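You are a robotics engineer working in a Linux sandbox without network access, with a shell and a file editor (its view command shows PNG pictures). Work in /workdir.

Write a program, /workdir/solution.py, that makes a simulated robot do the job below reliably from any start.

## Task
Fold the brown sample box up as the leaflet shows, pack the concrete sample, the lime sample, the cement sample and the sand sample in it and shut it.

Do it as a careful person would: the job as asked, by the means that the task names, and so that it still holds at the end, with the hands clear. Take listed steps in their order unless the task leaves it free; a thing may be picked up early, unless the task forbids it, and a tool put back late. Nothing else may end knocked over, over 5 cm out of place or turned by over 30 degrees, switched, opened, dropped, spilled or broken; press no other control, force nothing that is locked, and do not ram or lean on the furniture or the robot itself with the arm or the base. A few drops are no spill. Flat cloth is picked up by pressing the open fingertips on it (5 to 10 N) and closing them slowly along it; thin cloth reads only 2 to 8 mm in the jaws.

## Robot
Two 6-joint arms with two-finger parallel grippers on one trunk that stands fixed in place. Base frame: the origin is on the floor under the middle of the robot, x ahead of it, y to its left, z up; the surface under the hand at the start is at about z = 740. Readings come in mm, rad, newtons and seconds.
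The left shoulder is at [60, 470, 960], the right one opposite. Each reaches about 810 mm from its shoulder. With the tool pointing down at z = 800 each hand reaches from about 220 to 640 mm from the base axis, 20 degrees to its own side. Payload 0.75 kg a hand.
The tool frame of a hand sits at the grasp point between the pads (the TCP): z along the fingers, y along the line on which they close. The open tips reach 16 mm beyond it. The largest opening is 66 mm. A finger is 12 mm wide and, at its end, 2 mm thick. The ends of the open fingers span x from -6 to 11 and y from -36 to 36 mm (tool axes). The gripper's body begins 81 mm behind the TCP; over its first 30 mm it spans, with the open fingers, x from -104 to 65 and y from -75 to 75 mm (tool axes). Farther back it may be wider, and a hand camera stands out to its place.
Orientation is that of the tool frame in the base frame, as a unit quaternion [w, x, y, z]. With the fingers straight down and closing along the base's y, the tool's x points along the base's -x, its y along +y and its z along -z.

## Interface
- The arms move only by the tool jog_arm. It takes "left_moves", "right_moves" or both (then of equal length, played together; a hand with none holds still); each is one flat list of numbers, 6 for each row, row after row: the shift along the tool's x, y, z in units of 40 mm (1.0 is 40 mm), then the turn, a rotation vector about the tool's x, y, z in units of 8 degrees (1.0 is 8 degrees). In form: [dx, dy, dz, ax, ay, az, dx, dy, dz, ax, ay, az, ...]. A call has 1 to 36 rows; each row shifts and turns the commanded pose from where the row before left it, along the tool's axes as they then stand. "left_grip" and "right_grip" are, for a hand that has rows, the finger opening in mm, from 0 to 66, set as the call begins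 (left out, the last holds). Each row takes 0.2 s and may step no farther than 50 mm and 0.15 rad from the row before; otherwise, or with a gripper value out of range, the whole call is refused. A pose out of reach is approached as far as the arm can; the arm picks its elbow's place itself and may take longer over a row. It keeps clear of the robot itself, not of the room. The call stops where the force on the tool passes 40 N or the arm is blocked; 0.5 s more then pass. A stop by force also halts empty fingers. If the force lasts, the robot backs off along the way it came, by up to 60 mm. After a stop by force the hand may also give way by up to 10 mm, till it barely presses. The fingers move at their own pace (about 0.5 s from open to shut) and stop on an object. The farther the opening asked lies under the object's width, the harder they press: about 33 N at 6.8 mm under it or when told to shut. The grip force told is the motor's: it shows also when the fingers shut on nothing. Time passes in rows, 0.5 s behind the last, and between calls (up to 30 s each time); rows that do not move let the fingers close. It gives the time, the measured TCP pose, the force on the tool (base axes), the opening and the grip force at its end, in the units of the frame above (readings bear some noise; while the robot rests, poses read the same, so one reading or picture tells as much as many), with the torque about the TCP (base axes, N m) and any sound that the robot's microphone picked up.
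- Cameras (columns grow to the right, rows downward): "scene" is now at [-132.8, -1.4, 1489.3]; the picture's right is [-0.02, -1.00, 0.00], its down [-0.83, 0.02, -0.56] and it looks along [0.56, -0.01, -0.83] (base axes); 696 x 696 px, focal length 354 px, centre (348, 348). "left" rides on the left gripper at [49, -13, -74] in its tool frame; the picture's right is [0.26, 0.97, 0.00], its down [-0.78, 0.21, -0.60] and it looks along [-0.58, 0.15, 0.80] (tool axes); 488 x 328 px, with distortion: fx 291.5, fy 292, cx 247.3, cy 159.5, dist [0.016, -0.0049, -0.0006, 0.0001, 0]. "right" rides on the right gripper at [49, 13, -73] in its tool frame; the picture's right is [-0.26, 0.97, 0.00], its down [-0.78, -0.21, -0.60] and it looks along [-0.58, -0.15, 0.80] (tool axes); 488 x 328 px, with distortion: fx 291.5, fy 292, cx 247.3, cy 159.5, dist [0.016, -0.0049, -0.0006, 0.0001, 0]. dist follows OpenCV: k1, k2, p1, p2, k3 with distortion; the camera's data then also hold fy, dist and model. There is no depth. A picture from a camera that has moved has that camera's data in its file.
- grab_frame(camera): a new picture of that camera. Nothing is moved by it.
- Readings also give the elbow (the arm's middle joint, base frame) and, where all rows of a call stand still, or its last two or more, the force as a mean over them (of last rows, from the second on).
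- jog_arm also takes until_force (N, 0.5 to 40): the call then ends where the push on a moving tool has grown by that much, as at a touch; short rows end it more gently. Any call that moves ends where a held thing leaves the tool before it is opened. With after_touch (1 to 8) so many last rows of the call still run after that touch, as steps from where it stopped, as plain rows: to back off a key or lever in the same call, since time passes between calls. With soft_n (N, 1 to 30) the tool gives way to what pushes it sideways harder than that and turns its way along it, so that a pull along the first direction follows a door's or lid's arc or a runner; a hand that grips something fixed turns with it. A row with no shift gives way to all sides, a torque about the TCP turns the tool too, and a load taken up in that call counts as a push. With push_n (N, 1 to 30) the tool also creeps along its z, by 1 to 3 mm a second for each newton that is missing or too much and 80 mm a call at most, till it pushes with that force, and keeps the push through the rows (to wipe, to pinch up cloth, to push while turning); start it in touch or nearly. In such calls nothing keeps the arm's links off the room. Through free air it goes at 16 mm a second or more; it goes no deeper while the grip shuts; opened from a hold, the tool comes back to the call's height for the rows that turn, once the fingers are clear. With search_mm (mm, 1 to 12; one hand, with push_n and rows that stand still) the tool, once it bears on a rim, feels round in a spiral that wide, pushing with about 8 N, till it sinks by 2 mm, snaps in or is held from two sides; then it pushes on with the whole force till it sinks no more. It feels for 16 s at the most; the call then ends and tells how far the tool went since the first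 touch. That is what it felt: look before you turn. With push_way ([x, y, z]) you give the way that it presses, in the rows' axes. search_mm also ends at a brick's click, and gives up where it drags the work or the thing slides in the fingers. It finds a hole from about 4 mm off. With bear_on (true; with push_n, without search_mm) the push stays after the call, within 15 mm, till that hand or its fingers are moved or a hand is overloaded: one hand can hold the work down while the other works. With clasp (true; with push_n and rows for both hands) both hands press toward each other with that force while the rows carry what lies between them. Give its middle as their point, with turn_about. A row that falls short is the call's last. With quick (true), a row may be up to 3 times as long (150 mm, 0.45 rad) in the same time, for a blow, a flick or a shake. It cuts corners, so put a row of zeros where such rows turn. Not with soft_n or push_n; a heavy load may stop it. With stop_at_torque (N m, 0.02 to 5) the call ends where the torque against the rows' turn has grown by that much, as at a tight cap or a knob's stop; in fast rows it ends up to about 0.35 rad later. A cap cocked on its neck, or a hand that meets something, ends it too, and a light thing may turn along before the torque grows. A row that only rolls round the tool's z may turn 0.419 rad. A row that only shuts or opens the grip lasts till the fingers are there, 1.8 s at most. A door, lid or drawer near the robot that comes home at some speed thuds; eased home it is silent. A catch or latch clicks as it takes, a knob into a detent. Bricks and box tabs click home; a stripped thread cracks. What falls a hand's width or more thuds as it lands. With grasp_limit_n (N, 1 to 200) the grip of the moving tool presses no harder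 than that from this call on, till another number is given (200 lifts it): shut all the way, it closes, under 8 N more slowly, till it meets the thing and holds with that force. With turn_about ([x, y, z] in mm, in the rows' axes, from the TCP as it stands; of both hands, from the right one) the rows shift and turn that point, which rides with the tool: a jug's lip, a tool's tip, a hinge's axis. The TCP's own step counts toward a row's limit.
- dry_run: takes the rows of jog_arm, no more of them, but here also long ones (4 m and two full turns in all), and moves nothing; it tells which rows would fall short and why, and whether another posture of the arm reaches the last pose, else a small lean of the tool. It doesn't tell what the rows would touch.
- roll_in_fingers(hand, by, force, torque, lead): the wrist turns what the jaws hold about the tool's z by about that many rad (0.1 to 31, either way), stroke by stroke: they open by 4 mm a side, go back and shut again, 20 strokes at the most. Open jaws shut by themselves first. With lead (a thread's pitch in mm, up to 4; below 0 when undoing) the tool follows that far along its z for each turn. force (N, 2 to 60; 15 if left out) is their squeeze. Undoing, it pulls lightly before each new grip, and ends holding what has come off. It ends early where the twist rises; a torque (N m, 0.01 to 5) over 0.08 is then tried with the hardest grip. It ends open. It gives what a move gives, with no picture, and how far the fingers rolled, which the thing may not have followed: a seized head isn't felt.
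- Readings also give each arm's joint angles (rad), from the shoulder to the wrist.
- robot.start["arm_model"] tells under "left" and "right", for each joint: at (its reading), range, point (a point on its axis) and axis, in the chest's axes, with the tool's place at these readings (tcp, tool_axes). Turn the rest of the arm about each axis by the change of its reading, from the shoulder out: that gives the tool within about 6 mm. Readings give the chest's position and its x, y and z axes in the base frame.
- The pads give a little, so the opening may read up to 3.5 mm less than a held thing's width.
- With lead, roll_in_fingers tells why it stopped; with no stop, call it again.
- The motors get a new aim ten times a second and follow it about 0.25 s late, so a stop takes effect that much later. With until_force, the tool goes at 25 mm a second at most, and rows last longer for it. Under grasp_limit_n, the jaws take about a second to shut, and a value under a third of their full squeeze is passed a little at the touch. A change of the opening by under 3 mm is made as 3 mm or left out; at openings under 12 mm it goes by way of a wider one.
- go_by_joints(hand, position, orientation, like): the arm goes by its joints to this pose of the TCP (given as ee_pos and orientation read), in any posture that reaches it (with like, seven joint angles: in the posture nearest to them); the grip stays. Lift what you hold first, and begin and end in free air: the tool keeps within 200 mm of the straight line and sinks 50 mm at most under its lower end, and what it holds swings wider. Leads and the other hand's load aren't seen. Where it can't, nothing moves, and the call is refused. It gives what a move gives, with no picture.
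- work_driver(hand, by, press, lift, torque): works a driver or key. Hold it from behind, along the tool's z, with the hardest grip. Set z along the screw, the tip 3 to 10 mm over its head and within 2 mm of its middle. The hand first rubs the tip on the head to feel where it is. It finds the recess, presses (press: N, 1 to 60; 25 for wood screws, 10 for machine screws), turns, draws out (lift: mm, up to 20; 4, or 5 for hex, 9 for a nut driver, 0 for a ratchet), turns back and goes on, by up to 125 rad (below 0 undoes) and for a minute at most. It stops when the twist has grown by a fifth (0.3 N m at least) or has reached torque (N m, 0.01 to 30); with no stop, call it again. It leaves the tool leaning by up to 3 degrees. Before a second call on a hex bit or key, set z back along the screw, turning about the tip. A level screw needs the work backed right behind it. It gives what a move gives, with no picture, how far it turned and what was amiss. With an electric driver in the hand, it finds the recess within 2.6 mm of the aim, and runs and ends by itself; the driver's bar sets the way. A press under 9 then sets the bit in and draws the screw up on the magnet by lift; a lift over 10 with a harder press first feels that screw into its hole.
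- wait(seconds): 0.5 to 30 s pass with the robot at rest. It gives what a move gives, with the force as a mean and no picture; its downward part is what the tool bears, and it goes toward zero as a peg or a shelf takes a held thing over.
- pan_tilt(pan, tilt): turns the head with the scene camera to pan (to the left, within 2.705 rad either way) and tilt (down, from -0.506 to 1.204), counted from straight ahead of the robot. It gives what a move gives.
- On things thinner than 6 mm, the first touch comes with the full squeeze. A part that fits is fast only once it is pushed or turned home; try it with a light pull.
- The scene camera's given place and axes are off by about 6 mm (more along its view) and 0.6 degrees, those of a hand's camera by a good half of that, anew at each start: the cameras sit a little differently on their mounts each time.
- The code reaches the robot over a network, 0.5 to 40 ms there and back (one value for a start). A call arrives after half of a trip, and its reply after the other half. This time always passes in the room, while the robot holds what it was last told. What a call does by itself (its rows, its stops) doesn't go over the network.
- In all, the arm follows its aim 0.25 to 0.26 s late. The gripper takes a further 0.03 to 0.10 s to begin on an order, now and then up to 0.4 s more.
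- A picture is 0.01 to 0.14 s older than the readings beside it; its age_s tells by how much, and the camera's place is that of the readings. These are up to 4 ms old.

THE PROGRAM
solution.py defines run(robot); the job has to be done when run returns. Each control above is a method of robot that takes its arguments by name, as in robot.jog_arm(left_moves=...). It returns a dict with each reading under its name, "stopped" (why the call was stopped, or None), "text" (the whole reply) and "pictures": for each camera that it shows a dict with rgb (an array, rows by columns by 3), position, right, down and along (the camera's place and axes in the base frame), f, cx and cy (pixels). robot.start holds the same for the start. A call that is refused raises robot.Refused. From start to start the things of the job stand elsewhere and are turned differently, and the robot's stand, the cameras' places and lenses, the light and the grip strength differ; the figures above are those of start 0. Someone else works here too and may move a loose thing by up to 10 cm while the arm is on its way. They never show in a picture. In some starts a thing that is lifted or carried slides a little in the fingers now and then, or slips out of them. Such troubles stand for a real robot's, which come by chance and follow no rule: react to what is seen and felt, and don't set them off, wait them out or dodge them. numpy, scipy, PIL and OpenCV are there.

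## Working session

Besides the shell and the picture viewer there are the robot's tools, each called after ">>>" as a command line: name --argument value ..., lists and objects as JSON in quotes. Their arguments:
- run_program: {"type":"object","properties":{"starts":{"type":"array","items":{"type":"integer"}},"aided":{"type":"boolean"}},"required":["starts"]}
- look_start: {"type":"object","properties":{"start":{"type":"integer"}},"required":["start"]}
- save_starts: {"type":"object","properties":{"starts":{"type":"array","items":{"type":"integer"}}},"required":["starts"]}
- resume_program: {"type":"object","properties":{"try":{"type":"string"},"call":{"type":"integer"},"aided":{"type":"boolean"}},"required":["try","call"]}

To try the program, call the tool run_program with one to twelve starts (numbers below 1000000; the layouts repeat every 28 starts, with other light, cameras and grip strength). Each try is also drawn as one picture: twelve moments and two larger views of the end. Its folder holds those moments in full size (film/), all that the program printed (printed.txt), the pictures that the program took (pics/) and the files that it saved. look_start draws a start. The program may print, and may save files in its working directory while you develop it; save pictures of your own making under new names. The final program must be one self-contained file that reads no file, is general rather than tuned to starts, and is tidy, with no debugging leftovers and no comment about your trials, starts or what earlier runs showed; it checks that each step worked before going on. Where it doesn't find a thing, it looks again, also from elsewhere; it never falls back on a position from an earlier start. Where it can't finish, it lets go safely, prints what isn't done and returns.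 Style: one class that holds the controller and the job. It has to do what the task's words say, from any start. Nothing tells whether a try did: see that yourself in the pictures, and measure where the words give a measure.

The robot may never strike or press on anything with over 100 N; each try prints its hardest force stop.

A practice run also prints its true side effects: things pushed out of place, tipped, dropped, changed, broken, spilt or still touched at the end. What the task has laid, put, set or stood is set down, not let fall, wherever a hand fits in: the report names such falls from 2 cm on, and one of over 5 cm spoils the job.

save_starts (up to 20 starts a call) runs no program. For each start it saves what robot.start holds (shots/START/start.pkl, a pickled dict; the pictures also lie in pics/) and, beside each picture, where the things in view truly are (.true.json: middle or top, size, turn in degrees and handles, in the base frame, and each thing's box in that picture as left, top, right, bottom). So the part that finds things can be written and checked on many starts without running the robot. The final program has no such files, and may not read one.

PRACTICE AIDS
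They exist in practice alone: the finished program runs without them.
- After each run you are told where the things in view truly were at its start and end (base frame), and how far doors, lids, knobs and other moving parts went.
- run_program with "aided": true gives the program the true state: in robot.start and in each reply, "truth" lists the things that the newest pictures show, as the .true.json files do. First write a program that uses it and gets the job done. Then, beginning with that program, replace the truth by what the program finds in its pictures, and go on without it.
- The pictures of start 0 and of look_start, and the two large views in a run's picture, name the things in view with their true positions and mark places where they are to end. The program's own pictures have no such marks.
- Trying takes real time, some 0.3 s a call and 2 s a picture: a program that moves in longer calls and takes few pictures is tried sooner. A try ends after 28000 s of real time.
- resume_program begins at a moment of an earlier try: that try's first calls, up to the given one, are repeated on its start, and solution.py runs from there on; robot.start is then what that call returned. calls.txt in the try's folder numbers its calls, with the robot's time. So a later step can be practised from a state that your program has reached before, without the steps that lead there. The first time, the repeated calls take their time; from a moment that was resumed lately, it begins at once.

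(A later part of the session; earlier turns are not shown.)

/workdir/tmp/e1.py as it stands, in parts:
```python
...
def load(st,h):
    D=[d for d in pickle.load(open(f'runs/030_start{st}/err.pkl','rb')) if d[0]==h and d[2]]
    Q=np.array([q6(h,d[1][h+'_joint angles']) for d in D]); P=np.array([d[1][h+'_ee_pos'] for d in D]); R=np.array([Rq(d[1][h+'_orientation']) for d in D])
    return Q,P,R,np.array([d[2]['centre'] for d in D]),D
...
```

```bash
cd /workdir && cat src/a_head.py src/b_ctrl.py
```

```text
"""Fold the brown sample box as its leaflet shows, pack the four samples in it and shut it.

Lengths are in mm and forces in N; angles of the job are in degrees, those of the joints in rad.
The box frame has its origin on the table under the middle of the box's floor: v points to the
lid, u along the front wall and z up.
"""
import re
from contextlib import suppress
from functools import partial

import cv2
import numpy as np
from scipy import ndimage
from scipy.optimize import least_squares
from scipy.spatial.transform import Rotation

U, V, UP = np.eye(3)
ZERO = np.zeros(3)
TABLE = 740.0

# The arms: geometry, and how the soft joints answer to a load.
HANDS = ('left', 'right')
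SIDE = {'left': 1, 'right': -1}
SHOULDER = {'left': np.array([60., 470., 960.]), 'right': np.array([60., -470., 960.])}
UPPER_ARM, FOREARM, WRIST_TO_TCP = np.array([59.55, 0., 300.]), 300.0, 199.8
JOINT_LOW = np.array([-3.054, -1.815, 0.035, -3.054, -1.833, -3.054])
JOINT_HIGH = np.array([3.054, 1.222, 3.107, 3.054, 2.199, 3.054])
JOINT_STIFFNESS = np.array([43, 265, 227, 10.4, 37, 10.4])
JOINT_LAG = np.array([1.5, 11.5, 8, 4, 5, 4]) * 1e-3
JOINT_SAG = np.array([0, -2, 0, 0, -1.5, 0]) * 1e-3
REACH = 585.0
PLATFORM_EDGE, PLATFORM_TOP = 175.0, 833.0
TIP = np.array([2.5, 0., 16.])
OPEN = 66.0

# How far the readings may be off: six joint zeros, the arm's foot, a camera's place and turn.
ARM_SPREAD = np.array([.015, .008, .008, .045, .025, .045, 4, 4, 2])
CAMERA_SPREAD = {'left': np.array([2.5, 2.5, 3, .007, .007, .007]),
                 'right': np.array([2.5, 2.5, 3, .007, .007, .007]),
                 'scene': np.array([6, 6, 10, .011, .011, .011])}

CARD = 2.9


def blank_panels():
    """The blank's panels: name -> (parent, point on the hinge, way out from it, convex outlines)."""
    def band(near, far, half_near, half_far):
        return [(-half_near, near), (half_near, near), (half_far, far), (-half_far, far)]

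    tabs = [[(s * 35, -162.7), (s * 70, -162.7), (s * 69, -165), (s * 36, -165)] for s in (1, -1)]
    panels = {
        'floor': (None, (0, 0), (0, 1), [band(-71.6, 71.7, 92, 92)]),
        'front wall': ('floor', (0, -71.6), (0, -1), [band(-71.6, -114.5, 92.5, 92.5)]),
        'wall top': ('front wall', (0, -114.5), (0, -1), [band(-114.5, -121.2, 89.5, 89.5)]),
        'inner wall': ('wall top', (0, -121.2), (0, -1), [band(-121.2, -162.7, 89.5, 87), *tabs]),
        'back wall': ('floor', (0, 71.7), (0, 1), [band(71.7, 114.8, 92.3, 92.3)]),
        'lid': ('back wall', (0, 114.8), (0, 1), [band(114.8, 247.8, 87.5, 87.5)]),
        'flap': ('lid', (0, 247.8), (0, 1), [band(247.8, 282, 82.5, 71.7)])}
    for s in (1, -1):
        for name, parent, hinge, way, outline in (
                ('side', 'floor', (91.5, 0), (1, 0),
                 [(91.5, -68.2), (135.5, -68.2), (135.5, 68.2), (91.5, 68.2)]),
                ('back ear', ('side', s), (0, 68.2), (0, 1),
                 [(95.3, 68.2), (134, 68.2), (134, 100), (124, 117.3), (95.3, 117.3)]),
                ('front ear', ('side', s), (0, -68.2), (0, -1),
                 [(95.3, -68.2), (134.5, -68.2), (134.5, -104), (123, -124), (95.3, -124)]),
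                ('wing', 'lid', (87, 0), (1, 0),
                 [(87, 239), (123.5, 227.3), (123.5, 157.7), (113, 139), (98, 124), (87, 120.7)])):
            mirror = np.array([s, 1])
            panels[name, s] = (parent, hinge * mirror, way * mirror, [outline * mirror])
    return panels


def slab_faces(outline):
    """Outward normals and offsets of the faces of a piece of card with this convex outline."""
    corners = np.array(outline, float)
    edges = np.roll(corners, -1, 0) - corners
    normals = np.c_[edges[:, 1], -edges[:, 0]] / np.hypot(*edges.T)[:, None]
    normals *= np.sign(((corners - corners.mean(0)) * normals).sum(1))[:, None]
    return (np.vstack([np.c_[normals, np.zeros(len(corners))], UP, -UP]),
            np.r_[(corners * normals).sum(1), CARD, 0])


def rim_points(outlines):
    """Points along the upper and lower edges of a panel, and the way of the edge at each."""
    rows = []
    for outline in outlines:
        corners = np.array(outline, float)
        for a, b in zip(corners, np.roll(corners, -1, 0)):
            length = np.linalg.norm(b - a)
            for t in np.linspace(3, length - 3, int(length // 5)) if length > 9 else []:
                rows += [[*(a + (b - a) * t / length), z, *(b - a) / length, 0] for z in (0, CARD)]
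    return np.array(rows)


PANELS = blank_panels()
FRONT = ['front wall', 'wall top', 'inner wall']
FRONT_WIDTHS = (43, 6.7, 41.4)
BACK = ['back wall', 'lid']
SLABS = [(i, *slab_faces(o)) for i, panel in enumerate(PANELS.values()) for o in panel[3]]
RIM = np.vstack([rim_points(panel[3]) for panel in PANELS.values()])
RIM_PANEL = np.concatenate([[i] * len(rim_points(p[3])) for i, p in enumerate(PANELS.values())])


def unit(vector):
    return np.asarray(vector, float) / np.linalg.norm(vector)


def spin(vector):
    """The rotation matrix of a rotation vector."""
    return cv2.Rodrigues(np.array(vector, float))[0]


def turn(axis, degrees):
    return spin(unit(axis) * np.radians(degrees))


def turn_between(start, end):
    """The rotation vector, in the start's axes, that leads from one orientation to another."""
    return Rotation.from_matrix(start.T @ end).as_rotvec()


def cos_sin(degrees):
    return np.array([np.cos(np.radians(degrees)), np.sin(np.radians(degrees))])


def wrap(degrees):
    return (degrees + 180) % 360 - 180


def leaning(towards, lean, outwards=None, tilt=0):
    """Tool axes that point down with the camera on the side of `towards`; the hand's top leans
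    that way by `lean` and then towards `outwards`, along which the fingers close, by `tilt`."""
    axes = turn(np.cross(UP, towards), lean) @ np.column_stack([towards, np.cross(towards, UP), -UP])
    return turn(np.cross(UP, outwards), tilt) @ axes if tilt else axes


def arm_links(hand, q):
    """The TCP's place and axes at these joint angles, and each joint's point and axis."""
    shoulder = SHOULDER[hand]
    waist = spin(UP * q[0])
    elbow = shoulder + waist @ spin(V * q[1]) @ UPPER_ARM
    forearm = waist @ spin(V * (q[1] + q[2]))
    wrist = elbow + forearm[:, 2] * FOREARM
    rolled = forearm @ spin(UP * q[3])
    axes = rolled @ spin(V * q[4]) @ spin(UP * q[5])
    points = np.array([shoulder, shoulder, elbow, wrist, wrist, wrist])
    joint_axes = np.array([UP, waist[:, 1], waist[:, 1], forearm[:, 2], rolled[:, 1], axes[:, 2]])
    return wrist + axes[:, 2] * WRIST_TO_TCP, axes, points, joint_axes


def arm_joints(hand, tcp, axes):
    """The joint angles for a pose of the TCP, or None if it is well out of reach."""
    wrist = tcp - WRIST_TO_TCP * axes[:, 2] - SHOULDER[hand]
    upper, crank = np.linalg.norm(UPPER_ARM), np.arctan2(UPPER_ARM[0], UPPER_ARM[2])
    cosine = (wrist @ wrist - upper ** 2 - FOREARM ** 2) / (2 * upper * FOREARM)
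    if not -1 < cosine < 1.1:
        return None
    cosine = min(cosine, 1)
    bend = np.arccos(cosine)
    waist = np.arctan2(wrist[1], wrist[0])
    pitch = (np.arctan2(np.hypot(*wrist[:2]), wrist[2]) - crank
             - np.arctan2(FOREARM * np.sin(bend), upper + FOREARM * cosine))
    m = (spin(UP * waist) @ spin(V * (pitch + bend + crank))).T @ axes
    return np.array([waist, pitch, bend + crank, np.arctan2(m[1, 2], m[0, 2]),
                     np.arccos(np.clip(m[2, 2], -1, 1)), np.arctan2(m[2, 1], -m[2, 0])])


def panel_frames(pose, folds):
    """For a box at pose (x, y, yaw) with these fold angles: each panel's turn and shift, which
    lead from the flat blank's coordinates to the base frame."""
    frames = {None: (turn(UP, pose[2]), np.array([pose[0], pose[1], TABLE]))}
    for name, (parent, hinge, way, _) in PANELS.items():
        axes, origin = frames[parent]
        if folds.get(name):
            fold, point = turn([way[1], -way[0], 0], folds[name]), np.array([*hinge, CARD / 2])
            axes, origin = axes @ fold, origin + axes @ (point - fold @ point)
        frames[name] = axes, origin
    return tuple(np.array([frames[name][k] for name in PANELS]) for k in (0, 1))


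def on_panels(frames, panels, points):
    """Where points of the flat blank, each on its panel, lie in the base frame."""
    return np.einsum('nij,nj->ni', frames[0][panels], points) + frames[1][panels]


def project(view, points):
    """The pixels at which a view shows these points; far outside for those behind it."""
    seen = (points - view['eye']) @ view['axes']
    return seen[..., :2] / np.maximum(seen[..., 2:], 1) * view['focal'] + view['centre']


def rays(view, pixels):
    flat = (pixels - view['centre']) / view['focal']
    return np.concatenate([flat, np.ones_like(flat[..., :1])], -1) @ view['axes'].T


def on_level(view, pixels, height):
    """The points at this height over the table that a view shows at these pixels."""
    ways = rays(view, np.asarray(pixels, float))
    return view['eye'] + ways * (TABLE + height - view['eye'][2]) / np.minimum(ways[..., 2:], -1e-6)


def shows_card(view, frames, pixels):
    """Whether the box, folded as the frames say, covers each of these pixels."""
    ways, covered = rays(view, pixels), np.zeros(len(pixels), bool)
    for panel, normals, offsets in SLABS:
        normals = normals @ frames[0][panel].T
        room = offsets - normals @ (view['eye'] - frames[1][panel])
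        rate = normals @ ways.T + 1e-12
        depth = room[:, None] / rate
        covered |= np.where(rate < 0, depth, 0).max(0) < np.where(rate > 0, depth, np.inf).min(0)
    return covered


def sample(image, pixels):
    """An image's values at these pixels; NaN outside of it."""
    grid = np.clip(pixels, -9, 9999).astype(np.float32).reshape(-1, pixels.shape[-2], 2)
    values = cv2.remap(image, grid, None, cv2.INTER_LINEAR, borderMode=cv2.BORDER_CONSTANT,
                       borderValue=(np.nan,) * 3)
    return values.reshape(pixels.shape[:-1] + image.shape[2:])


def contrast(image, inside, outside):
    """At each place of an image: its mean under one mask less its mean under another."""
    weights = inside / inside.sum() - outside / max(outside.sum(), 1)
    return cv2.matchTemplate(np.float32(np.nan_to_num(image)), np.float32(weights), cv2.TM_CCORR)


def table_grid(xs, ys, height=0):
    x, y = np.meshgrid(xs, ys, indexing='ij')
    return np.stack([x, y, np.full(x.shape, TABLE + height)], -1)


LEAFLET_SLOPE = 0.5

JAR_RADIUS, JAR_HEIGHT, JAR_LID = 23.5, 32.0, 13.0
BLOCK = np.array([70., 40., 28.])
CARRY_HEIGHT = 62
CONCRETE = 'concrete sample'
# The jars are told apart by their lids: how much of each lid's colour a pixel has.
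LID_COLOURS = {
    'lime sample': lambda red, green, blue: np.log(red / green) / .65 - .25,
    'cement sample': lambda red, green, blue: np.log(green / np.maximum(red, blue)) / .35,
    'sand sample': lambda red, green, blue: np.log(np.minimum(green, red) / blue) / .5 - .45}
SAMPLES = (CONCRETE, *LID_COLOURS)


def corner_cloud(low, high):
    """Points over the surface of a block."""
    ticks = [np.linspace(a, b, int(np.ceil((b - a) / 12)) + 1) for a, b in zip(low, high)]
    grid = np.stack(np.meshgrid(*ticks, indexing='ij'), -1).reshape(-1, 3)
    return grid[((grid == low) | (grid == high)).any(1)]


# The gripper's rail, wrist, camera and spare mount, in tool axes.
HAND_BODY = {hand: np.vstack([corner_cloud(*block) for block in (
    ((-22, -75, -111), (28, 75, -81)), ((-25, -32, -200), (25, 32, -111)),
    ((28, -13 * s - 18, -111), (66, -13 * s + 18, -68)), ((-108, -23, -140), (-25, 23, -92)))])
    for hand, s in SIDE.items()}
# The room that a carried sample takes up around the aimed point.
LOAD = corner_cloud((-36, -36, -19), (36, 36, 13))


def finger_cloud(width):
    """Points on the tapering fingers at this opening, in tool axes."""
    back = np.arange(0, 98, 8.)
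    swell = np.minimum(back, 73) * .34
    return np.vstack([np.c_[2.5 + x * (5.5 + swell), y * (width / 2 + (2 + swell) * outer), 16 - back]
                      for x in (-1, 0, 1) for y in (-1, 1) for outer in (0, 1)])


class BoxPacker:
    """The controller of the two arms, the sight, and the job."""

    def __init__(self, robot):
        self.robot = robot
        self.reading = robot.start
        self.clicks = 0
        self.in_step = True
        self.arm_error = {hand: np.zeros(9) for hand in HANDS}
        self.camera_error = {camera: np.zeros(6) for camera in CAMERA_SPREAD}
        self.table_colour = {}
        self.mount = {}
        self.commanded, self.aimed, self.joints, self.lag, self.trim = {}, {}, {}, {}, {}
        for hand in HANDS:
            tcp, axes = self.read_pose(hand)
            picture = robot.start['pictures'][hand]
            self.mount[hand] = (axes.T @ (picture['position'] - tcp), axes.T @ self.axes_of(picture))
            self.take_command(hand, tcp, axes)
        self.box = np.zeros(3)
        self.folds = {}
        self.folding = []
        self.front_hand, self.lid_hand = HANDS
        self.holding_down = self.in_hand = None
        self.samples, self.to_pack = {}, SAMPLES
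        self.leaflet = None
        self.table_edge = 0.0

    # ---------------------------------------------------------------- the arms

    def read_pose(self, hand):
        w, x, y, z = self.reading[hand + '_orientation']
        return np.array(self.reading[hand + '_ee_pos'], float), Rotation.from_quat([x, y, z, w]).as_matrix()

    def read_joints(self, hand):
        angles, s = self.reading[hand + '_joint angles'], -SIDE[hand]
        return np.array([s * angles[0], angles[1], angles[3], s * angles[4], angles[5], s * angles[6]])

    def true_pose(self, hand, q=None, error=None):
        """Where the TCP truly is at these readings of the joints."""
        error = self.arm_error[hand] if error is None else error
        tcp, axes = arm_links(hand, (self.read_joints(hand) if q is None else q) + error[:6])[:2]
        return tcp + error[6:], axes

    def take_command(self, hand, tcp, axes):
        """Note the pose that the robot now holds as its command for this hand."""
        self.commanded[hand] = tcp, axes
        self.joints[hand] = self.read_joints(hand)
        self.aimed[hand] = (*self.true_pose(hand), ZERO, ZERO)
        self.lag[hand], self.trim[hand] = np.zeros(6), np.zeros(6)

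    def joints_for(self, hand, aim):
        """The readings at which the hand meets an aim: (point, tool axes, that point in the tool
        frame, force to exert there). None if the arm cannot get there."""
        point, axes, offset, _ = aim
        q = arm_joints(hand, point - axes @ offset - self.arm_error[hand][6:], axes)
        if q is None:
            return None
        q = q - self.arm_error[hand][:6]
        return q if (q > JOINT_LOW).all() and (q < JOINT_HIGH).all() else None

    def stretch(self, hand, aim):
        """How far the wrist is from the shoulder at an aim."""
        point, axes, offset, _ = aim
        wrist = point - axes @ (offset + UP * WRIST_TO_TCP)
        return np.linalg.norm(wrist - self.arm_error[hand][6:] - SHOULDER[hand])

    def command_for(self, hand, aim):
        """The pose to command so that the soft joints come to rest at the aim, with its force."""
        q = self.joints_for(hand, aim)
        if q is None:
            raise RuntimeError(f'the {hand} hand cannot reach {aim[0].round()}')
        q = q + self.trim[hand]
        self.lag[hand] = np.clip(self.lag[hand] + 4 * (q - self.joints[hand]), -JOINT_LAG, JOINT_LAG)
        self.joints[hand] = q
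        tcp, axes, points, joint_axes = arm_links(hand, q)
        torque = np.cross(joint_axes, tcp + axes @ aim[2] - points) @ aim[3] / 1000
        q = q + torque / JOINT_STIFFNESS + self.lag[hand] + JOINT_SAG
        return arm_links(hand, np.clip(q, JOINT_LOW + .005, JOINT_HIGH - .005))[:2]

    def note(self, reply):
        self.reading = {**self.reading, **reply}
        self.clicks += sum(line.count('click') for line in reply['text'].split('\n') if 'heard' in line)

    def move(self, paths, grip=None, step=30, rows=1, force_step=3, **options):
        """Lead each hand through its aims, all in step, by at most `step` mm a row."""
        paths = {hand: path if isinstance(path, list) else [path] for hand, path in paths.items()}
        goals = []
        for leg in range(max(map(len, paths.values()))):
            count, legs = rows, {}
            for hand, path in paths.items():
                point, axes, offset, force = aim = path[min(leg, len(path) - 1)]
                point0, axes0, offset0, force0 = self.aimed[hand]
                point0, twist = point0 + axes0 @ (offset - offset0), turn_between(axes0, axes)
                legs[hand] = point0, point - point0, axes0, twist, offset, force0, force - force0
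                self.aimed[hand] = aim
                count = max(count, np.linalg.norm(point - point0) / step, np.linalg.norm(twist) / .14,
                            np.linalg.norm(force - force0) / force_step)
            for t in np.linspace(0, 1, int(np.ceil(count - 1e-6)) + 1)[1:]:
                goals.append({
                    hand: self.command_for(hand, (point + shift * t, axes @ spin(twist * t), offset, force + rise * t))
                    for hand, (point, shift, axes, twist, offset, force, rise) in legs.items()})
        options.update({hand + '_grip': float(width) for hand, width in (grip or {}).items()})
        self.jog(goals, options)

    def rows_to(self, goals):
        """The rows of one call that lead through the first of these goals (a pose for each hand),
        and the number of the row at which each is reached."""
        rows, ends = {hand: [] for hand in goals[0]}, [0]
        for goal in goals:
            legs = {hand: (tcp - self.commanded[hand][0], turn_between(self.commanded[hand][1], axes))
                    for hand, (tcp, axes) in goal.items()}
            count = 1 + int(max(max(np.linalg.norm(shift) / 49, np.linalg.norm(twist) / .148)
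                                for shift, twist in legs.values()))
            if ends[-1] + count > 36:
                break
            for hand, (shift, twist) in legs.items():
                for i in range(count):
                    axes = self.commanded[hand][1] @ spin(twist * i / count)
                    rows[hand] += (np.r_[axes.T @ shift / 40, np.degrees(twist) / 8] / count).tolist()
            ends.append(ends[-1] + count)
            self.commanded.update(goal)
        return {hand + '_moves': moves for hand, moves in rows.items()}, ends[1:]

    def jog(self, goals, options):
        """Command these goals, one a row. Card that springs from the fingers is no reason to give up."""
        repeats = 3
        while goals:
            moves, ends = self.rows_to(goals)
            self.note(self.robot.jog_arm(**moves, **options))
            if stop := self.reading['stopped']:
                self.in_step, repeats = False, repeats - 1
                if self.in_hand or 'left the tool' not in stop or not repeats:
                    for hand in HANDS:
                        self.take_command(hand, *self.read_pose(hand))
                    raise RuntimeError(stop)
                goals = [{**self.commanded, **goal} for goal in goals]
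                self.commanded = {hand: self.read_pose(hand) for hand in HANDS}
                ends = [end for end in ends if end < int(re.search(r'\d+', stop).group())]
            goals = goals[len(ends):]

    def make_up(self, hand):
        """From now on, add to the hand's commands most of what its readings differ from the aim."""
        miss = self.joints_for(hand, self.aimed[hand]) - self.read_joints(hand)
        self.trim[hand] = self.trim[hand] + .8 * miss * (abs(miss) > .0012)

    def settle(self, *hands):
        """In free air: bring the hands exactly to their aims."""
        for _ in range(2):
            for hand in hands:
                self.make_up(hand)
            self.move({hand: self.aimed[hand] for hand in hands})

    def lead(self, hand, aims, step=6):
        """Lead a hand through aims against a springy load, making up for its miss at each."""
        for aim in aims:
            self.make_up(hand)
            self.move({hand: aim}, step=step)

    def wait(self, seconds):
        self.note(self.robot.wait(seconds=seconds))

    @staticmethod
    def above(aim, height=110):
        """An aim lifted to this height if it is lower, and without its force."""
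        point, axes, offset, _ = aim
        return np.array([*point[:2], max(point[2], TABLE + height)]), axes, offset, ZERO

    @staticmethod
    def backed(aim, distance, aside=0):
        """An aim drawn back along the fingers, and shifted towards the camera's side."""
        return aim[0] + aim[1] @ [aside, 0, -distance], *aim[1:]

    def way_between(self, hand, start, end):
        """Aims along which the joints turn evenly from one aim to another, with no dip between."""
        ends = [self.joints_for(hand, aim) for aim in (start, end)]
        if ends[0] is None or ends[1] is None:
            raise RuntimeError(f'the {hand} hand cannot reach {end[0].round()}')
        way, low, change = [], (start[0] + start[1] @ (end[2] - start[2]))[2], abs(ends[1] - ends[0])
        count = max(change.max() / .12, np.linalg.norm(turn_between(start[1], end[1])) / .11, change[:3].max() / .07)
        for t in np.linspace(0, 1, int(count) + 2)[1:]:
            tcp, axes = self.true_pose(hand, ends[0] + (ends[1] - ends[0]) * t)
            way.append(self.above((tcp + axes @ end[2], axes, end[2], ZERO), low + (end[0][2] - low) * t - TABLE))
        return way

    def route(self, hand, aims, height):
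        """The way from where the hand is to over these aims, at this height or as the box demands."""
        way = [self.above(self.aimed[hand], height)]
        for aim in aims:
            way += self.way_between(hand, way[-1], self.above(aim, height))
        return list(map(self.above, way, ndimage.maximum_filter1d([self.clear_height(hand, aim) for aim in way], 3)))

    def travel(self, aims, grip=None, height=110):
        """Lift the hands and take them over their aims."""
        self.trim.update({hand: np.zeros(6) for hand in aims})
        self.move({hand: self.route(hand, [aim], height) for hand, aim in aims.items()}, grip, step=45)

    def clear_height(self, hand, aim):
        """The height to which an aim has to be lifted for the hand and its load to be over the box."""
        cloud = np.vstack([self.hand_cloud(hand, aim), aim[0] + LOAD * (self.in_hand == hand)])
        top = on_panels(panel_frames(self.box, self.folds), RIM_PANEL, RIM[:, :3])[:, 2].max()
        margin = 24 if top > TABLE + 100 else 12
        rises = np.arange(0, top + margin - cloud[:, 2].min(), 6)[::-1]
        return aim[0][2] - TABLE + next((rise + 8 for rise in rises if self.card_gap(cloud + rise * UP) < margin), 0)

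    def park(self, *hands):
        """Take the hands to their own sides, out of the scene camera's way."""
        rests = {hand: (np.array([310., SIDE[hand] * 500, 975.]), leaning(-U, 0), TIP, ZERO) for hand in hands}
        rests = {hand: aim for hand, aim in rests.items() if np.linalg.norm(aim[0] - self.aimed[hand][0]) > 40}
        if rests:
            self.travel(rests)
        if len(hands) == 2 and not self.in_step:
            self.get_in_step()

    def get_in_step(self):
        """A stop leaves the robot's command unknown by some millimetres: set it outright."""
        for hand in HANDS:
            tcp, axes = self.read_pose(hand)
            self.note(self.robot.go_by_joints(
                hand=hand, position=tcp.tolist(), like=self.reading[hand + '_joint angles'],
                orientation=np.roll(Rotation.from_matrix(axes).as_quat(), 1).tolist()))
            self.commanded[hand] = tcp, axes
        self.in_step = True

    @staticmethod
    def hand_cloud(hand, aim, width=OPEN):
        """Points over the hand's body and its fingers at an aim."""
        point, axes, offset, _ = aim
        return point + (np.vstack([HAND_BODY[hand], finger_cloud(width)]) - offset) @ axes.T

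    def clearance(self, hand, aim, width=OPEN):
        """The room that the hand has at an aim from the table, the platform and the leaflet."""
        cloud = self.hand_cloud(hand, aim, width)
        platform = np.hypot(np.maximum(cloud[:, 0] - PLATFORM_EDGE, 0),
                            np.maximum(cloud[:, 2] - PLATFORM_TOP, 0))
        table = cloud[:len(HAND_BODY[hand]), 2].min() - TABLE + 15
        return min(table, platform.min(), self.leaflet_gap(cloud).min())

    def card_gap(self, points):
        """How far these points keep from the box's card."""
        turns, shifts = panel_frames(self.box, self.folds)
        return min(((points - shifts[i]) @ (turns[i] @ normals.T) - offsets).max(1).min() for i, normals, offsets in SLABS)

    def leaflet_gap(self, points):
        """How far points are in front of the leaflet or beside it."""
        middle, along, half = self.leaflet
        away = points - middle
        ahead = away @ np.cross(UP, along) + LEAFLET_SLOPE * away[:, 2]
        beside = np.maximum(abs(away @ along) - half, 0)
        return np.hypot(np.maximum(ahead, 0), beside)
```

```bash
cd /workdir && ls runs/087_start57 runs/087_start57/film; cat tmp/show2.py; awk 'NR>=680 && NR<=712' runs/087_start57/calls.txt | cut -c1-200
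```

```text
runs/087_start57:
calls.txt
film
film.png
log.txt
pics
pics.pkl
printed.txt
solution.py
states.pkl

runs/087_start57/film:
00_0s.png
01_388s.png
02_694s.png
03_878s.png
04_978s.png
05_1071s.png
06_1161s.png
07_1205s.png
08_1227s.png
09_1290s.png
10_1325s.png
11_1385s.png
"""show2.py RUN:call ...: zoomed scene pictures"""
import sys,pickle,cv2,numpy as np
ims=[]
for a in sys.argv[1:]:
    run,n=a.split(':'); P=pickle.load(open(f'/workdir/runs/{run}/pics.pkl','rb')); S=pickle.load(open(f'/workdir/runs/{run}/states.pkl','rb'))
    if n.startswith('s'): st,k=map(int,n[1:].split('+')); p=[p for p in P if p[3]>S[st][0]][k]
    else: p=[p for p in P if p[3]>=int(n)][0]
    im=np.ascontiguousarray(p[1]['rgb'][...,::-1]); im=cv2.resize(im[270:385,266:437],(488,328),interpolation=cv2.INTER_CUBIC) if p[0]=='scene' else im.copy()
    cv2.putText(im,f'{run} {p[3]}',(4,16),0,.5,(0,0,255),1); ims.append(im)
while len(ims)%3 and len(ims)>3: ims.append(0*ims[0])
cv2.imwrite('/workdir/tmp/m.png',np.vstack([np.hstack(ims[i:i+3]) for i in range(0,len(ims),3)]))
680 1233.0 s grab_frame
681 1235.2 s jog_arm
682 1237.9 s jog_arm
683 1239.0 s jog_arm
684 1245.7 s jog_arm
685 1246.5 s jog_arm
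686 1247.3 s jog_arm
687 1249.6 s jog_arm
688 1250.3 s jog_arm
689 1251.0 s jog_arm
690 1252.3 s jog_arm
691 1253.6 s jog_arm
692 1254.9 s jog_arm
693 1259.3 s jog_arm
694 1259.3 s grab_frame
695 1259.4 s grab_frame
696 1264.2 s jog_arm
697 1265.1 s jog_arm
698 1265.8 s jog_arm
699 1266.5 s jog_arm
700 1266.5 s grab_frame
701 1268.5 s jog_arm
702 1271.0 s jog_arm
703 1272.1 s jog_arm
704 1278.0 s jog_arm
705 1278.7 s jog_arm
706 1279.4 s jog_arm
707 1281.1 s jog_arm
708 1281.8 s jog_arm
709 1282.6 s jog_arm
710 1283.9 s jog_arm
711 1285.0 s jog_arm
712 1286.3 s jog_arm
```

View /workdir/runs/087_start57/film.png

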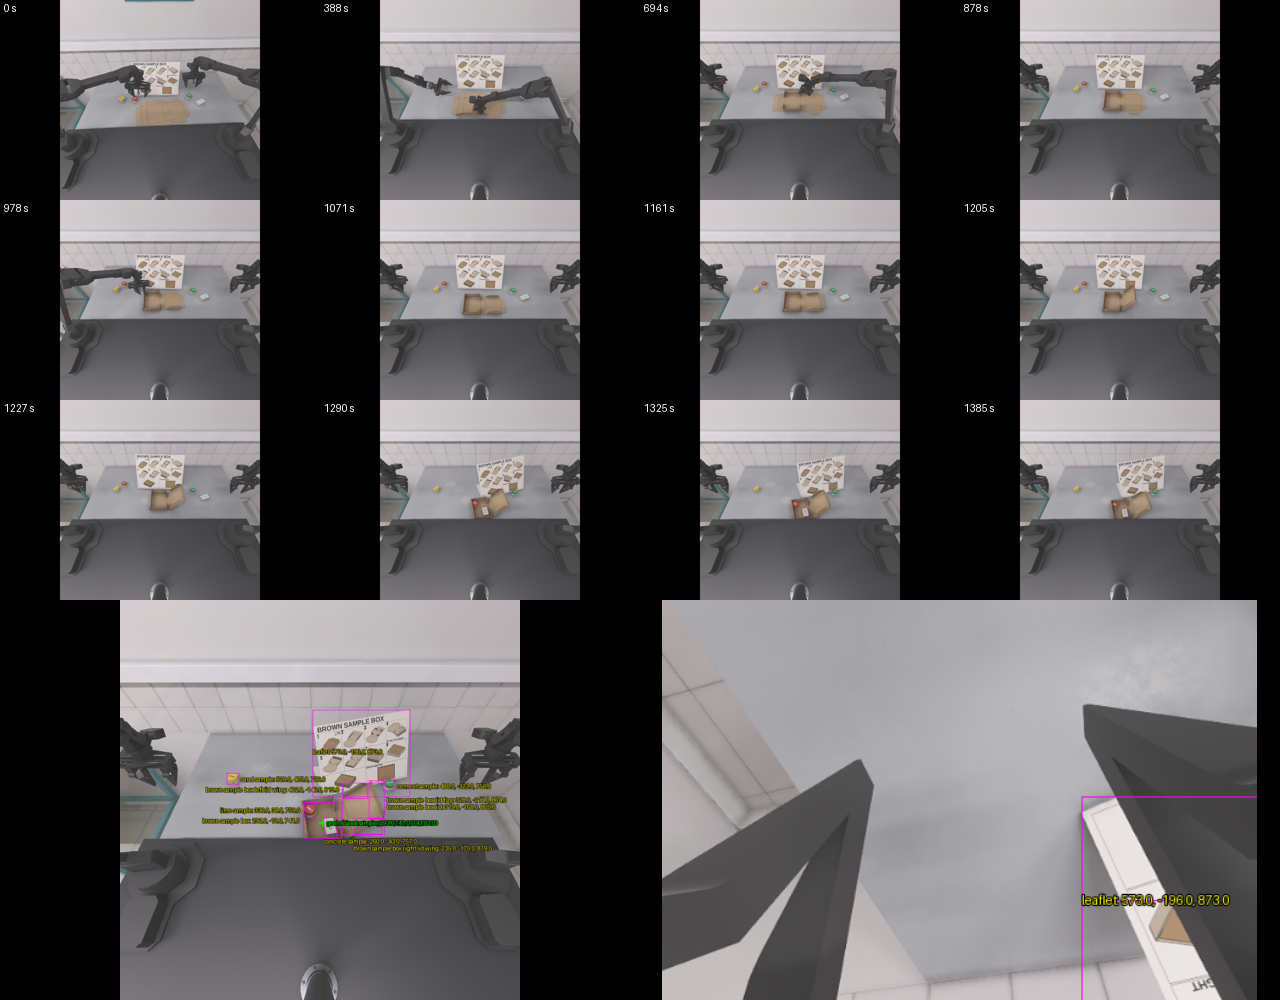

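```bash
cd /workdir && cat src/c_sight.py | sed -n 1,60p; python3 - <<'E'
import pickle,numpy as np,cv2
P=pickle.load(open('runs/087_start57/pics.pkl','rb'))
ims=[]
for p in P:
    if 690<p[3]<722:
        print(p[0],p[3],p[4],{k:(np.round(t['centre']).tolist(),t.get('yaw')) for k,t in p[6].items() if 'sample' in k or k==''})
        if p[0]=='scene' and p[3] in (694,714,715,716,717,718): ims.append(cv2.resize(p[1]['rgb'][200:480,150:550,::-1],None,fx=2,fy=2,interpolation=cv2.INTER_CUBIC))
cv2.imwrite('tmp/m.png',np.vstack(ims[:2]))
E
```

```text
    # ---------------------------------------------------------------- sight

    @staticmethod
    def axes_of(picture):
        axes = np.column_stack([picture['right'], picture['down'], picture['along']])
        return Rotation.from_matrix(axes).as_matrix()

    def look(self, camera):
        reply = self.robot.grab_frame(camera=camera)
        self.note(reply)
        return self.view_of(camera, reply['pictures'][camera])

    def view_of(self, camera, picture):
        """A picture made ready for measuring."""
        focal = np.array([picture['f'], picture.get('fy', picture['f'])])
        centre = np.array([picture['cx'], picture['cy']])
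        rgb = np.asarray(picture['rgb'], np.float32)
        if 'dist' in picture:
            matrix = np.array([[focal[0], 0, centre[0]], [0, focal[1], centre[1]], [0, 0, 1]])
            rgb = cv2.undistort(rgb, matrix, np.array(picture['dist'], float))
        view = self.placed({'camera': camera, 'raw': rgb, 'focal': focal, 'centre': centre,
                            'q': self.read_joints(camera) if camera in HANDS else None,
                            'told': (np.array(picture['position'], float), self.axes_of(picture))})
        if camera not in self.table_colour:
            self.learn_table([view])
        return self.graded(view)

    def learn_table(self, views):
        """Take the table's colour from views of one camera: the lighter and least red of what lies ahead."""
        grid = table_grid(np.arange(330, 530, 6), np.arange(-480, 480, 6))
        colours = np.vstack([sample(cv2.blur(view['raw'], (3, 3)), project(view, grid)).reshape(-1, 3) for view in views])
        colours = colours[colours[:, 1] > .72 * np.nanpercentile(colours[:, 1], 80)]
        hue = colours[:, 0] / colours[:, 2]
        self.table_colour[views[0]['camera']] = np.median(colours[hue < np.percentile(hue, 5) * 1.15], 0)

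    def graded(self, view):
        """The view with its colours set against the table's, and a map of how far each pixel is card."""
        camera, rgb = view['camera'], cv2.GaussianBlur(view['raw'], (0, 0), .7)
        view['burnt'] = rgb.min(2) > 249
        # Where the light has filled red and green, only the lack of blue is left to tell card by.
        glare = np.clip((rgb[..., :2].min(2) - 247) / 5, 0, 1) * np.clip((250 - rgb[..., 2]) / 18, 0, .8)
        view['rgb'] = rgb = rgb / self.table_colour[camera]
        red, green, blue = cv2.split(cv2.blur(rgb, (3, 3)) + .01)
        other = ((green < .66) & (red < 1.2 * blue)) | (red > 1.45 * green) | (green > 1.6 * blue)
        other = cv2.dilate(other.astype(np.uint8), np.ones((3, 3) if camera == 'scene' else (7, 7)))
        card = (rgb[..., 0] - rgb[..., 2]) / .35
        view['card'] = np.where(other, np.nan, np.where(glare > 0, np.maximum(card, glare), card)).astype(np.float32)
        return view

    def placed(self, view, arm_error=None, camera_error=None):
        """The view with its camera where it truly is."""
        camera = view['camera']
        error = self.camera_error[camera] if camera_error is None else camera_error
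        eye, axes = view['told']
        if camera in HANDS:
            read_tcp, read_axes = arm_links(camera, view['q'])[:2]
            tcp, true_axes = self.true_pose(camera, view['q'], arm_error)
            change = true_axes @ read_axes.T
            eye, axes = tcp + change @ (eye - read_tcp), change @ axes
        return {**view, 'eye': eye + axes @ error[:3], 'axes': axes @ spin(error[3:])}
scene 694 [ 392.0720026     5.80478214 -179.82845062] {'': ([392.0, 5.0, 741.0], 180.0), 'concrete sample': ([352.0, -23.0, 757.0], 1.0), 'lime sample': ([588.0, 345.0, 756.0], 109.0), 'cement sample': ([499.0, -310.0, 756.0], 121.0), 'sand sample': ([520.0, 405.0, 756.0], -108.0)}
scene 695 [ 392.1987784     5.82310867 -179.86849676] {'': ([392.0, 5.0, 741.0], 180.0), 'concrete sample': ([352.0, -23.0, 757.0], 1.0), 'lime sample': ([588.0, 345.0, 756.0], 109.0), 'cement sample': ([499.0, -310.0, 756.0], 121.0), 'sand sample': ([520.0, 405.0, 756.0], -108.0)}
left 700 [ 392.1987784     5.82310867 -179.86849676] {'': ([392.0, 5.0, 741.0], 180.0), 'concrete sample': ([352.0, -23.0, 757.0], 1.0), 'lime sample': ([588.0, 345.0, 756.0], 109.0), 'cement sample': ([499.0, -310.0, 756.0], 121.0), 'sand sample': ([520.0, 405.0, 756.0], -108.0)}
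scene 714 [ 392.1987784     5.82310867 -179.86849676] {'': ([308.0, -11.0, 741.0], -169.0), 'concrete sample': ([277.0, -46.0, 757.0], 11.0), 'lime sample': ([351.0, 38.0, 759.0], 41.0), 'cement sample': ([480.0, -323.0, 756.0], 98.0), 'sand sample': ([520.0, 405.0, 756.0], -108.0)}
scene 715 [ 307.32744174  -12.45464396 -167.780171  ] {'': ([308.0, -11.0, 741.0], -169.0), 'concrete sample': ([277.0, -46.0, 757.0], 11.0), 'lime sample': ([351.0, 38.0, 759.0], 41.0), 'cement sample': ([480.0, -323.0, 756.0], 98.0), 'sand sample': ([520.0, 405.0, 756.0], -108.0)}
left 718 [ 307.32744174  -12.45464396 -167.780171  ] {'': ([308.0, -11.0, 741.0], -169.0), 'concrete sample': ([277.0, -46.0, 757.0], 11.0), 'lime sample': ([351.0, 38.0, 759.0], 41.0), 'cement sample': ([480.0, -323.0, 756.0], 98.0), 'sand sample': ([520.0, 405.0, 756.0], -108.0)}
left 721 [ 307.32744174  -12.45464396 -167.780171  ] {'': ([308.0, -11.0, 741.0], -169.0), 'concrete sample': ([277.0, -46.0, 757.0], 11.0), 'lime sample': ([351.0, 38.0, 759.0], 41.0), 'cement sample': ([480.0, -323.0, 756.0], 98.0), 'sand sample': ([520.0, 405.0, 756.0], -108.0)}
```

```bash
cd /workdir && cat > tmp/leaf.py <<'E'
import pickle,numpy as np,glob,sys
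for d in sorted(sum((glob.glob(f'runs/{r}_start*') for r in sys.argv[1:]),[])):
    try: P=pickle.load(open(d+'/pics.pkl','rb'))
    except Exception as e: continue
    L=[(p[3],p[6]['leaflet']) for p in P if 'leaflet' in p[6]]
    if not L: continue
    a=np.array([[*t['centre'][:2],t['yaw']] for _,t in L]); m=np.abs(a-a[0]).max(1)
    print(d[5:],a[0],a[-1]-a[0], L[int(np.argmax(m>2))][0] if m.max()>2 else '', L[0][1].get('size'))
E
python3 tmp/leaf.py 087 084 083 082 081 080 | cut -c1-120
```

```text
080_start28 [785.   1. -97.] [0. 0. 0.]  [420.0, 193.0, 265.0]
080_start29 [633.  -4. -92.] [ 1. -8.  0.] 705 [420.0, 193.0, 265.0]
080_start30 [749.  47. -78.] [0. 0. 0.]  [420.0, 193.0, 265.0]
080_start31 [715. 105. -75.] [ 1. -1.  0.]  [420.0, 193.0, 265.0]
080_start32 [700.  13. -80.] [0. 0. 0.]  [420.0, 193.0, 265.0]
080_start33 [836. 125. -86.] [0. 0. 0.]  [420.0, 193.0, 265.0]
080_start35 [747. -21. -86.] [0. 0. 0.]  [420.0, 193.0, 265.0]
080_start36 [728.  85. -85.] [0. 0. 0.]  [420.0, 193.0, 265.0]
080_start38 [832. 194. -96.] [0. 0. 0.]  [420.0, 193.0, 265.0]
080_start39 [715. -25. -93.] [0. 0. 0.]  [420.0, 193.0, 265.0]
080_start42 [807.  12. -90.] [0. 0. 0.]  [420.0, 193.0, 265.0]
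081_start32 [700.  13. -80.] [0. 0. 0.]  [420.0, 193.0, 265.0]
082_start32 [700.  13. -80.] [0. 0. 0.]  [420.0, 193.0, 265.0]
083_start32 [700.  13. -80.] [0. 0. 0.]  [420.0, 193.0, 265.0]
084_start34 [698.  69. -81.] [ 1.  1. -1.]  [420.0, 193.0, 265.0]
084_start40 [ 755. -125.  -83.] [0. 0. 0.]  [420.0, 193.0, 265.0]
084_start43 [823. -78. -84.] [0. 0. 0.]  [420.0, 193.0, 265.0]
084_start44 [832. -57. -81.] [0. 0. 0.]  [420.0, 193.0, 265.0]
084_start45 [771. -97. -91.] [0. 0. 0.]  [420.0, 193.0, 265.0]
084_start46 [ 843. -134.  -99.] [0. 0. 0.]  [420.0, 193.0, 265.0]
084_start47 [765.  72. -78.] [0. 0. 0.]  [420.0, 193.0, 265.0]
084_start48 [731.  39. -94.] [0. 0. 0.]  [420.0, 193.0, 265.0]
084_start49 [808. 107. -92.] [0. 0. 0.]  [420.0, 193.0, 265.0]
084_start50 [738. 103. -70.] [0. 0. 0.]  [420.0, 193.0, 265.0]
084_start51 [771. 222. -80.] [0. 0. 0.]  [420.0, 193.0, 265.0]
087_start37 [698.   8. -82.] [0. 0. 0.]  [420.0, 193.0, 265.0]
087_start52 [770.  35. -75.] [0. 0. 0.]  [420.0, 193.0, 265.0]
087_start53 [807. -37. -84.] [0. 0. 0.]  [420.0, 193.0, 265.0]
087_start54 [813.  46. -82.] [0. 0. 0.]  [420.0, 193.0, 265.0]
087_start55 [ 784. -153.  -97.] [0. 0. 0.]  [420.0, 193.0, 265.0]
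087_start57 [633.  -4. -92.] [ -60. -192.   18.] 714 [420.0, 193.0, 265.0]
087_start58 [749.  47. -78.] [ 2. -4.  0.] 765 [420.0, 193.0, 265.0]
087_start60 [700.  13. -80.] [0. 0. 0.]  [420.0, 193.0, 265.0]
087_start64 [728.  85. -85.] [0. 0. 0.]  [420.0, 193.0, 265.0]
087_start69 [ 807.   77. -101.] [0. 0. 0.]  [420.0, 193.0, 265.0]
087_start73 [771. -97. -91.] [0. 0. 0.]  [420.0, 193.0, 265.0]
087_start74 [ 843. -134.  -99.] [0. 0. 0.]  [420.0, 193.0, 265.0]
```

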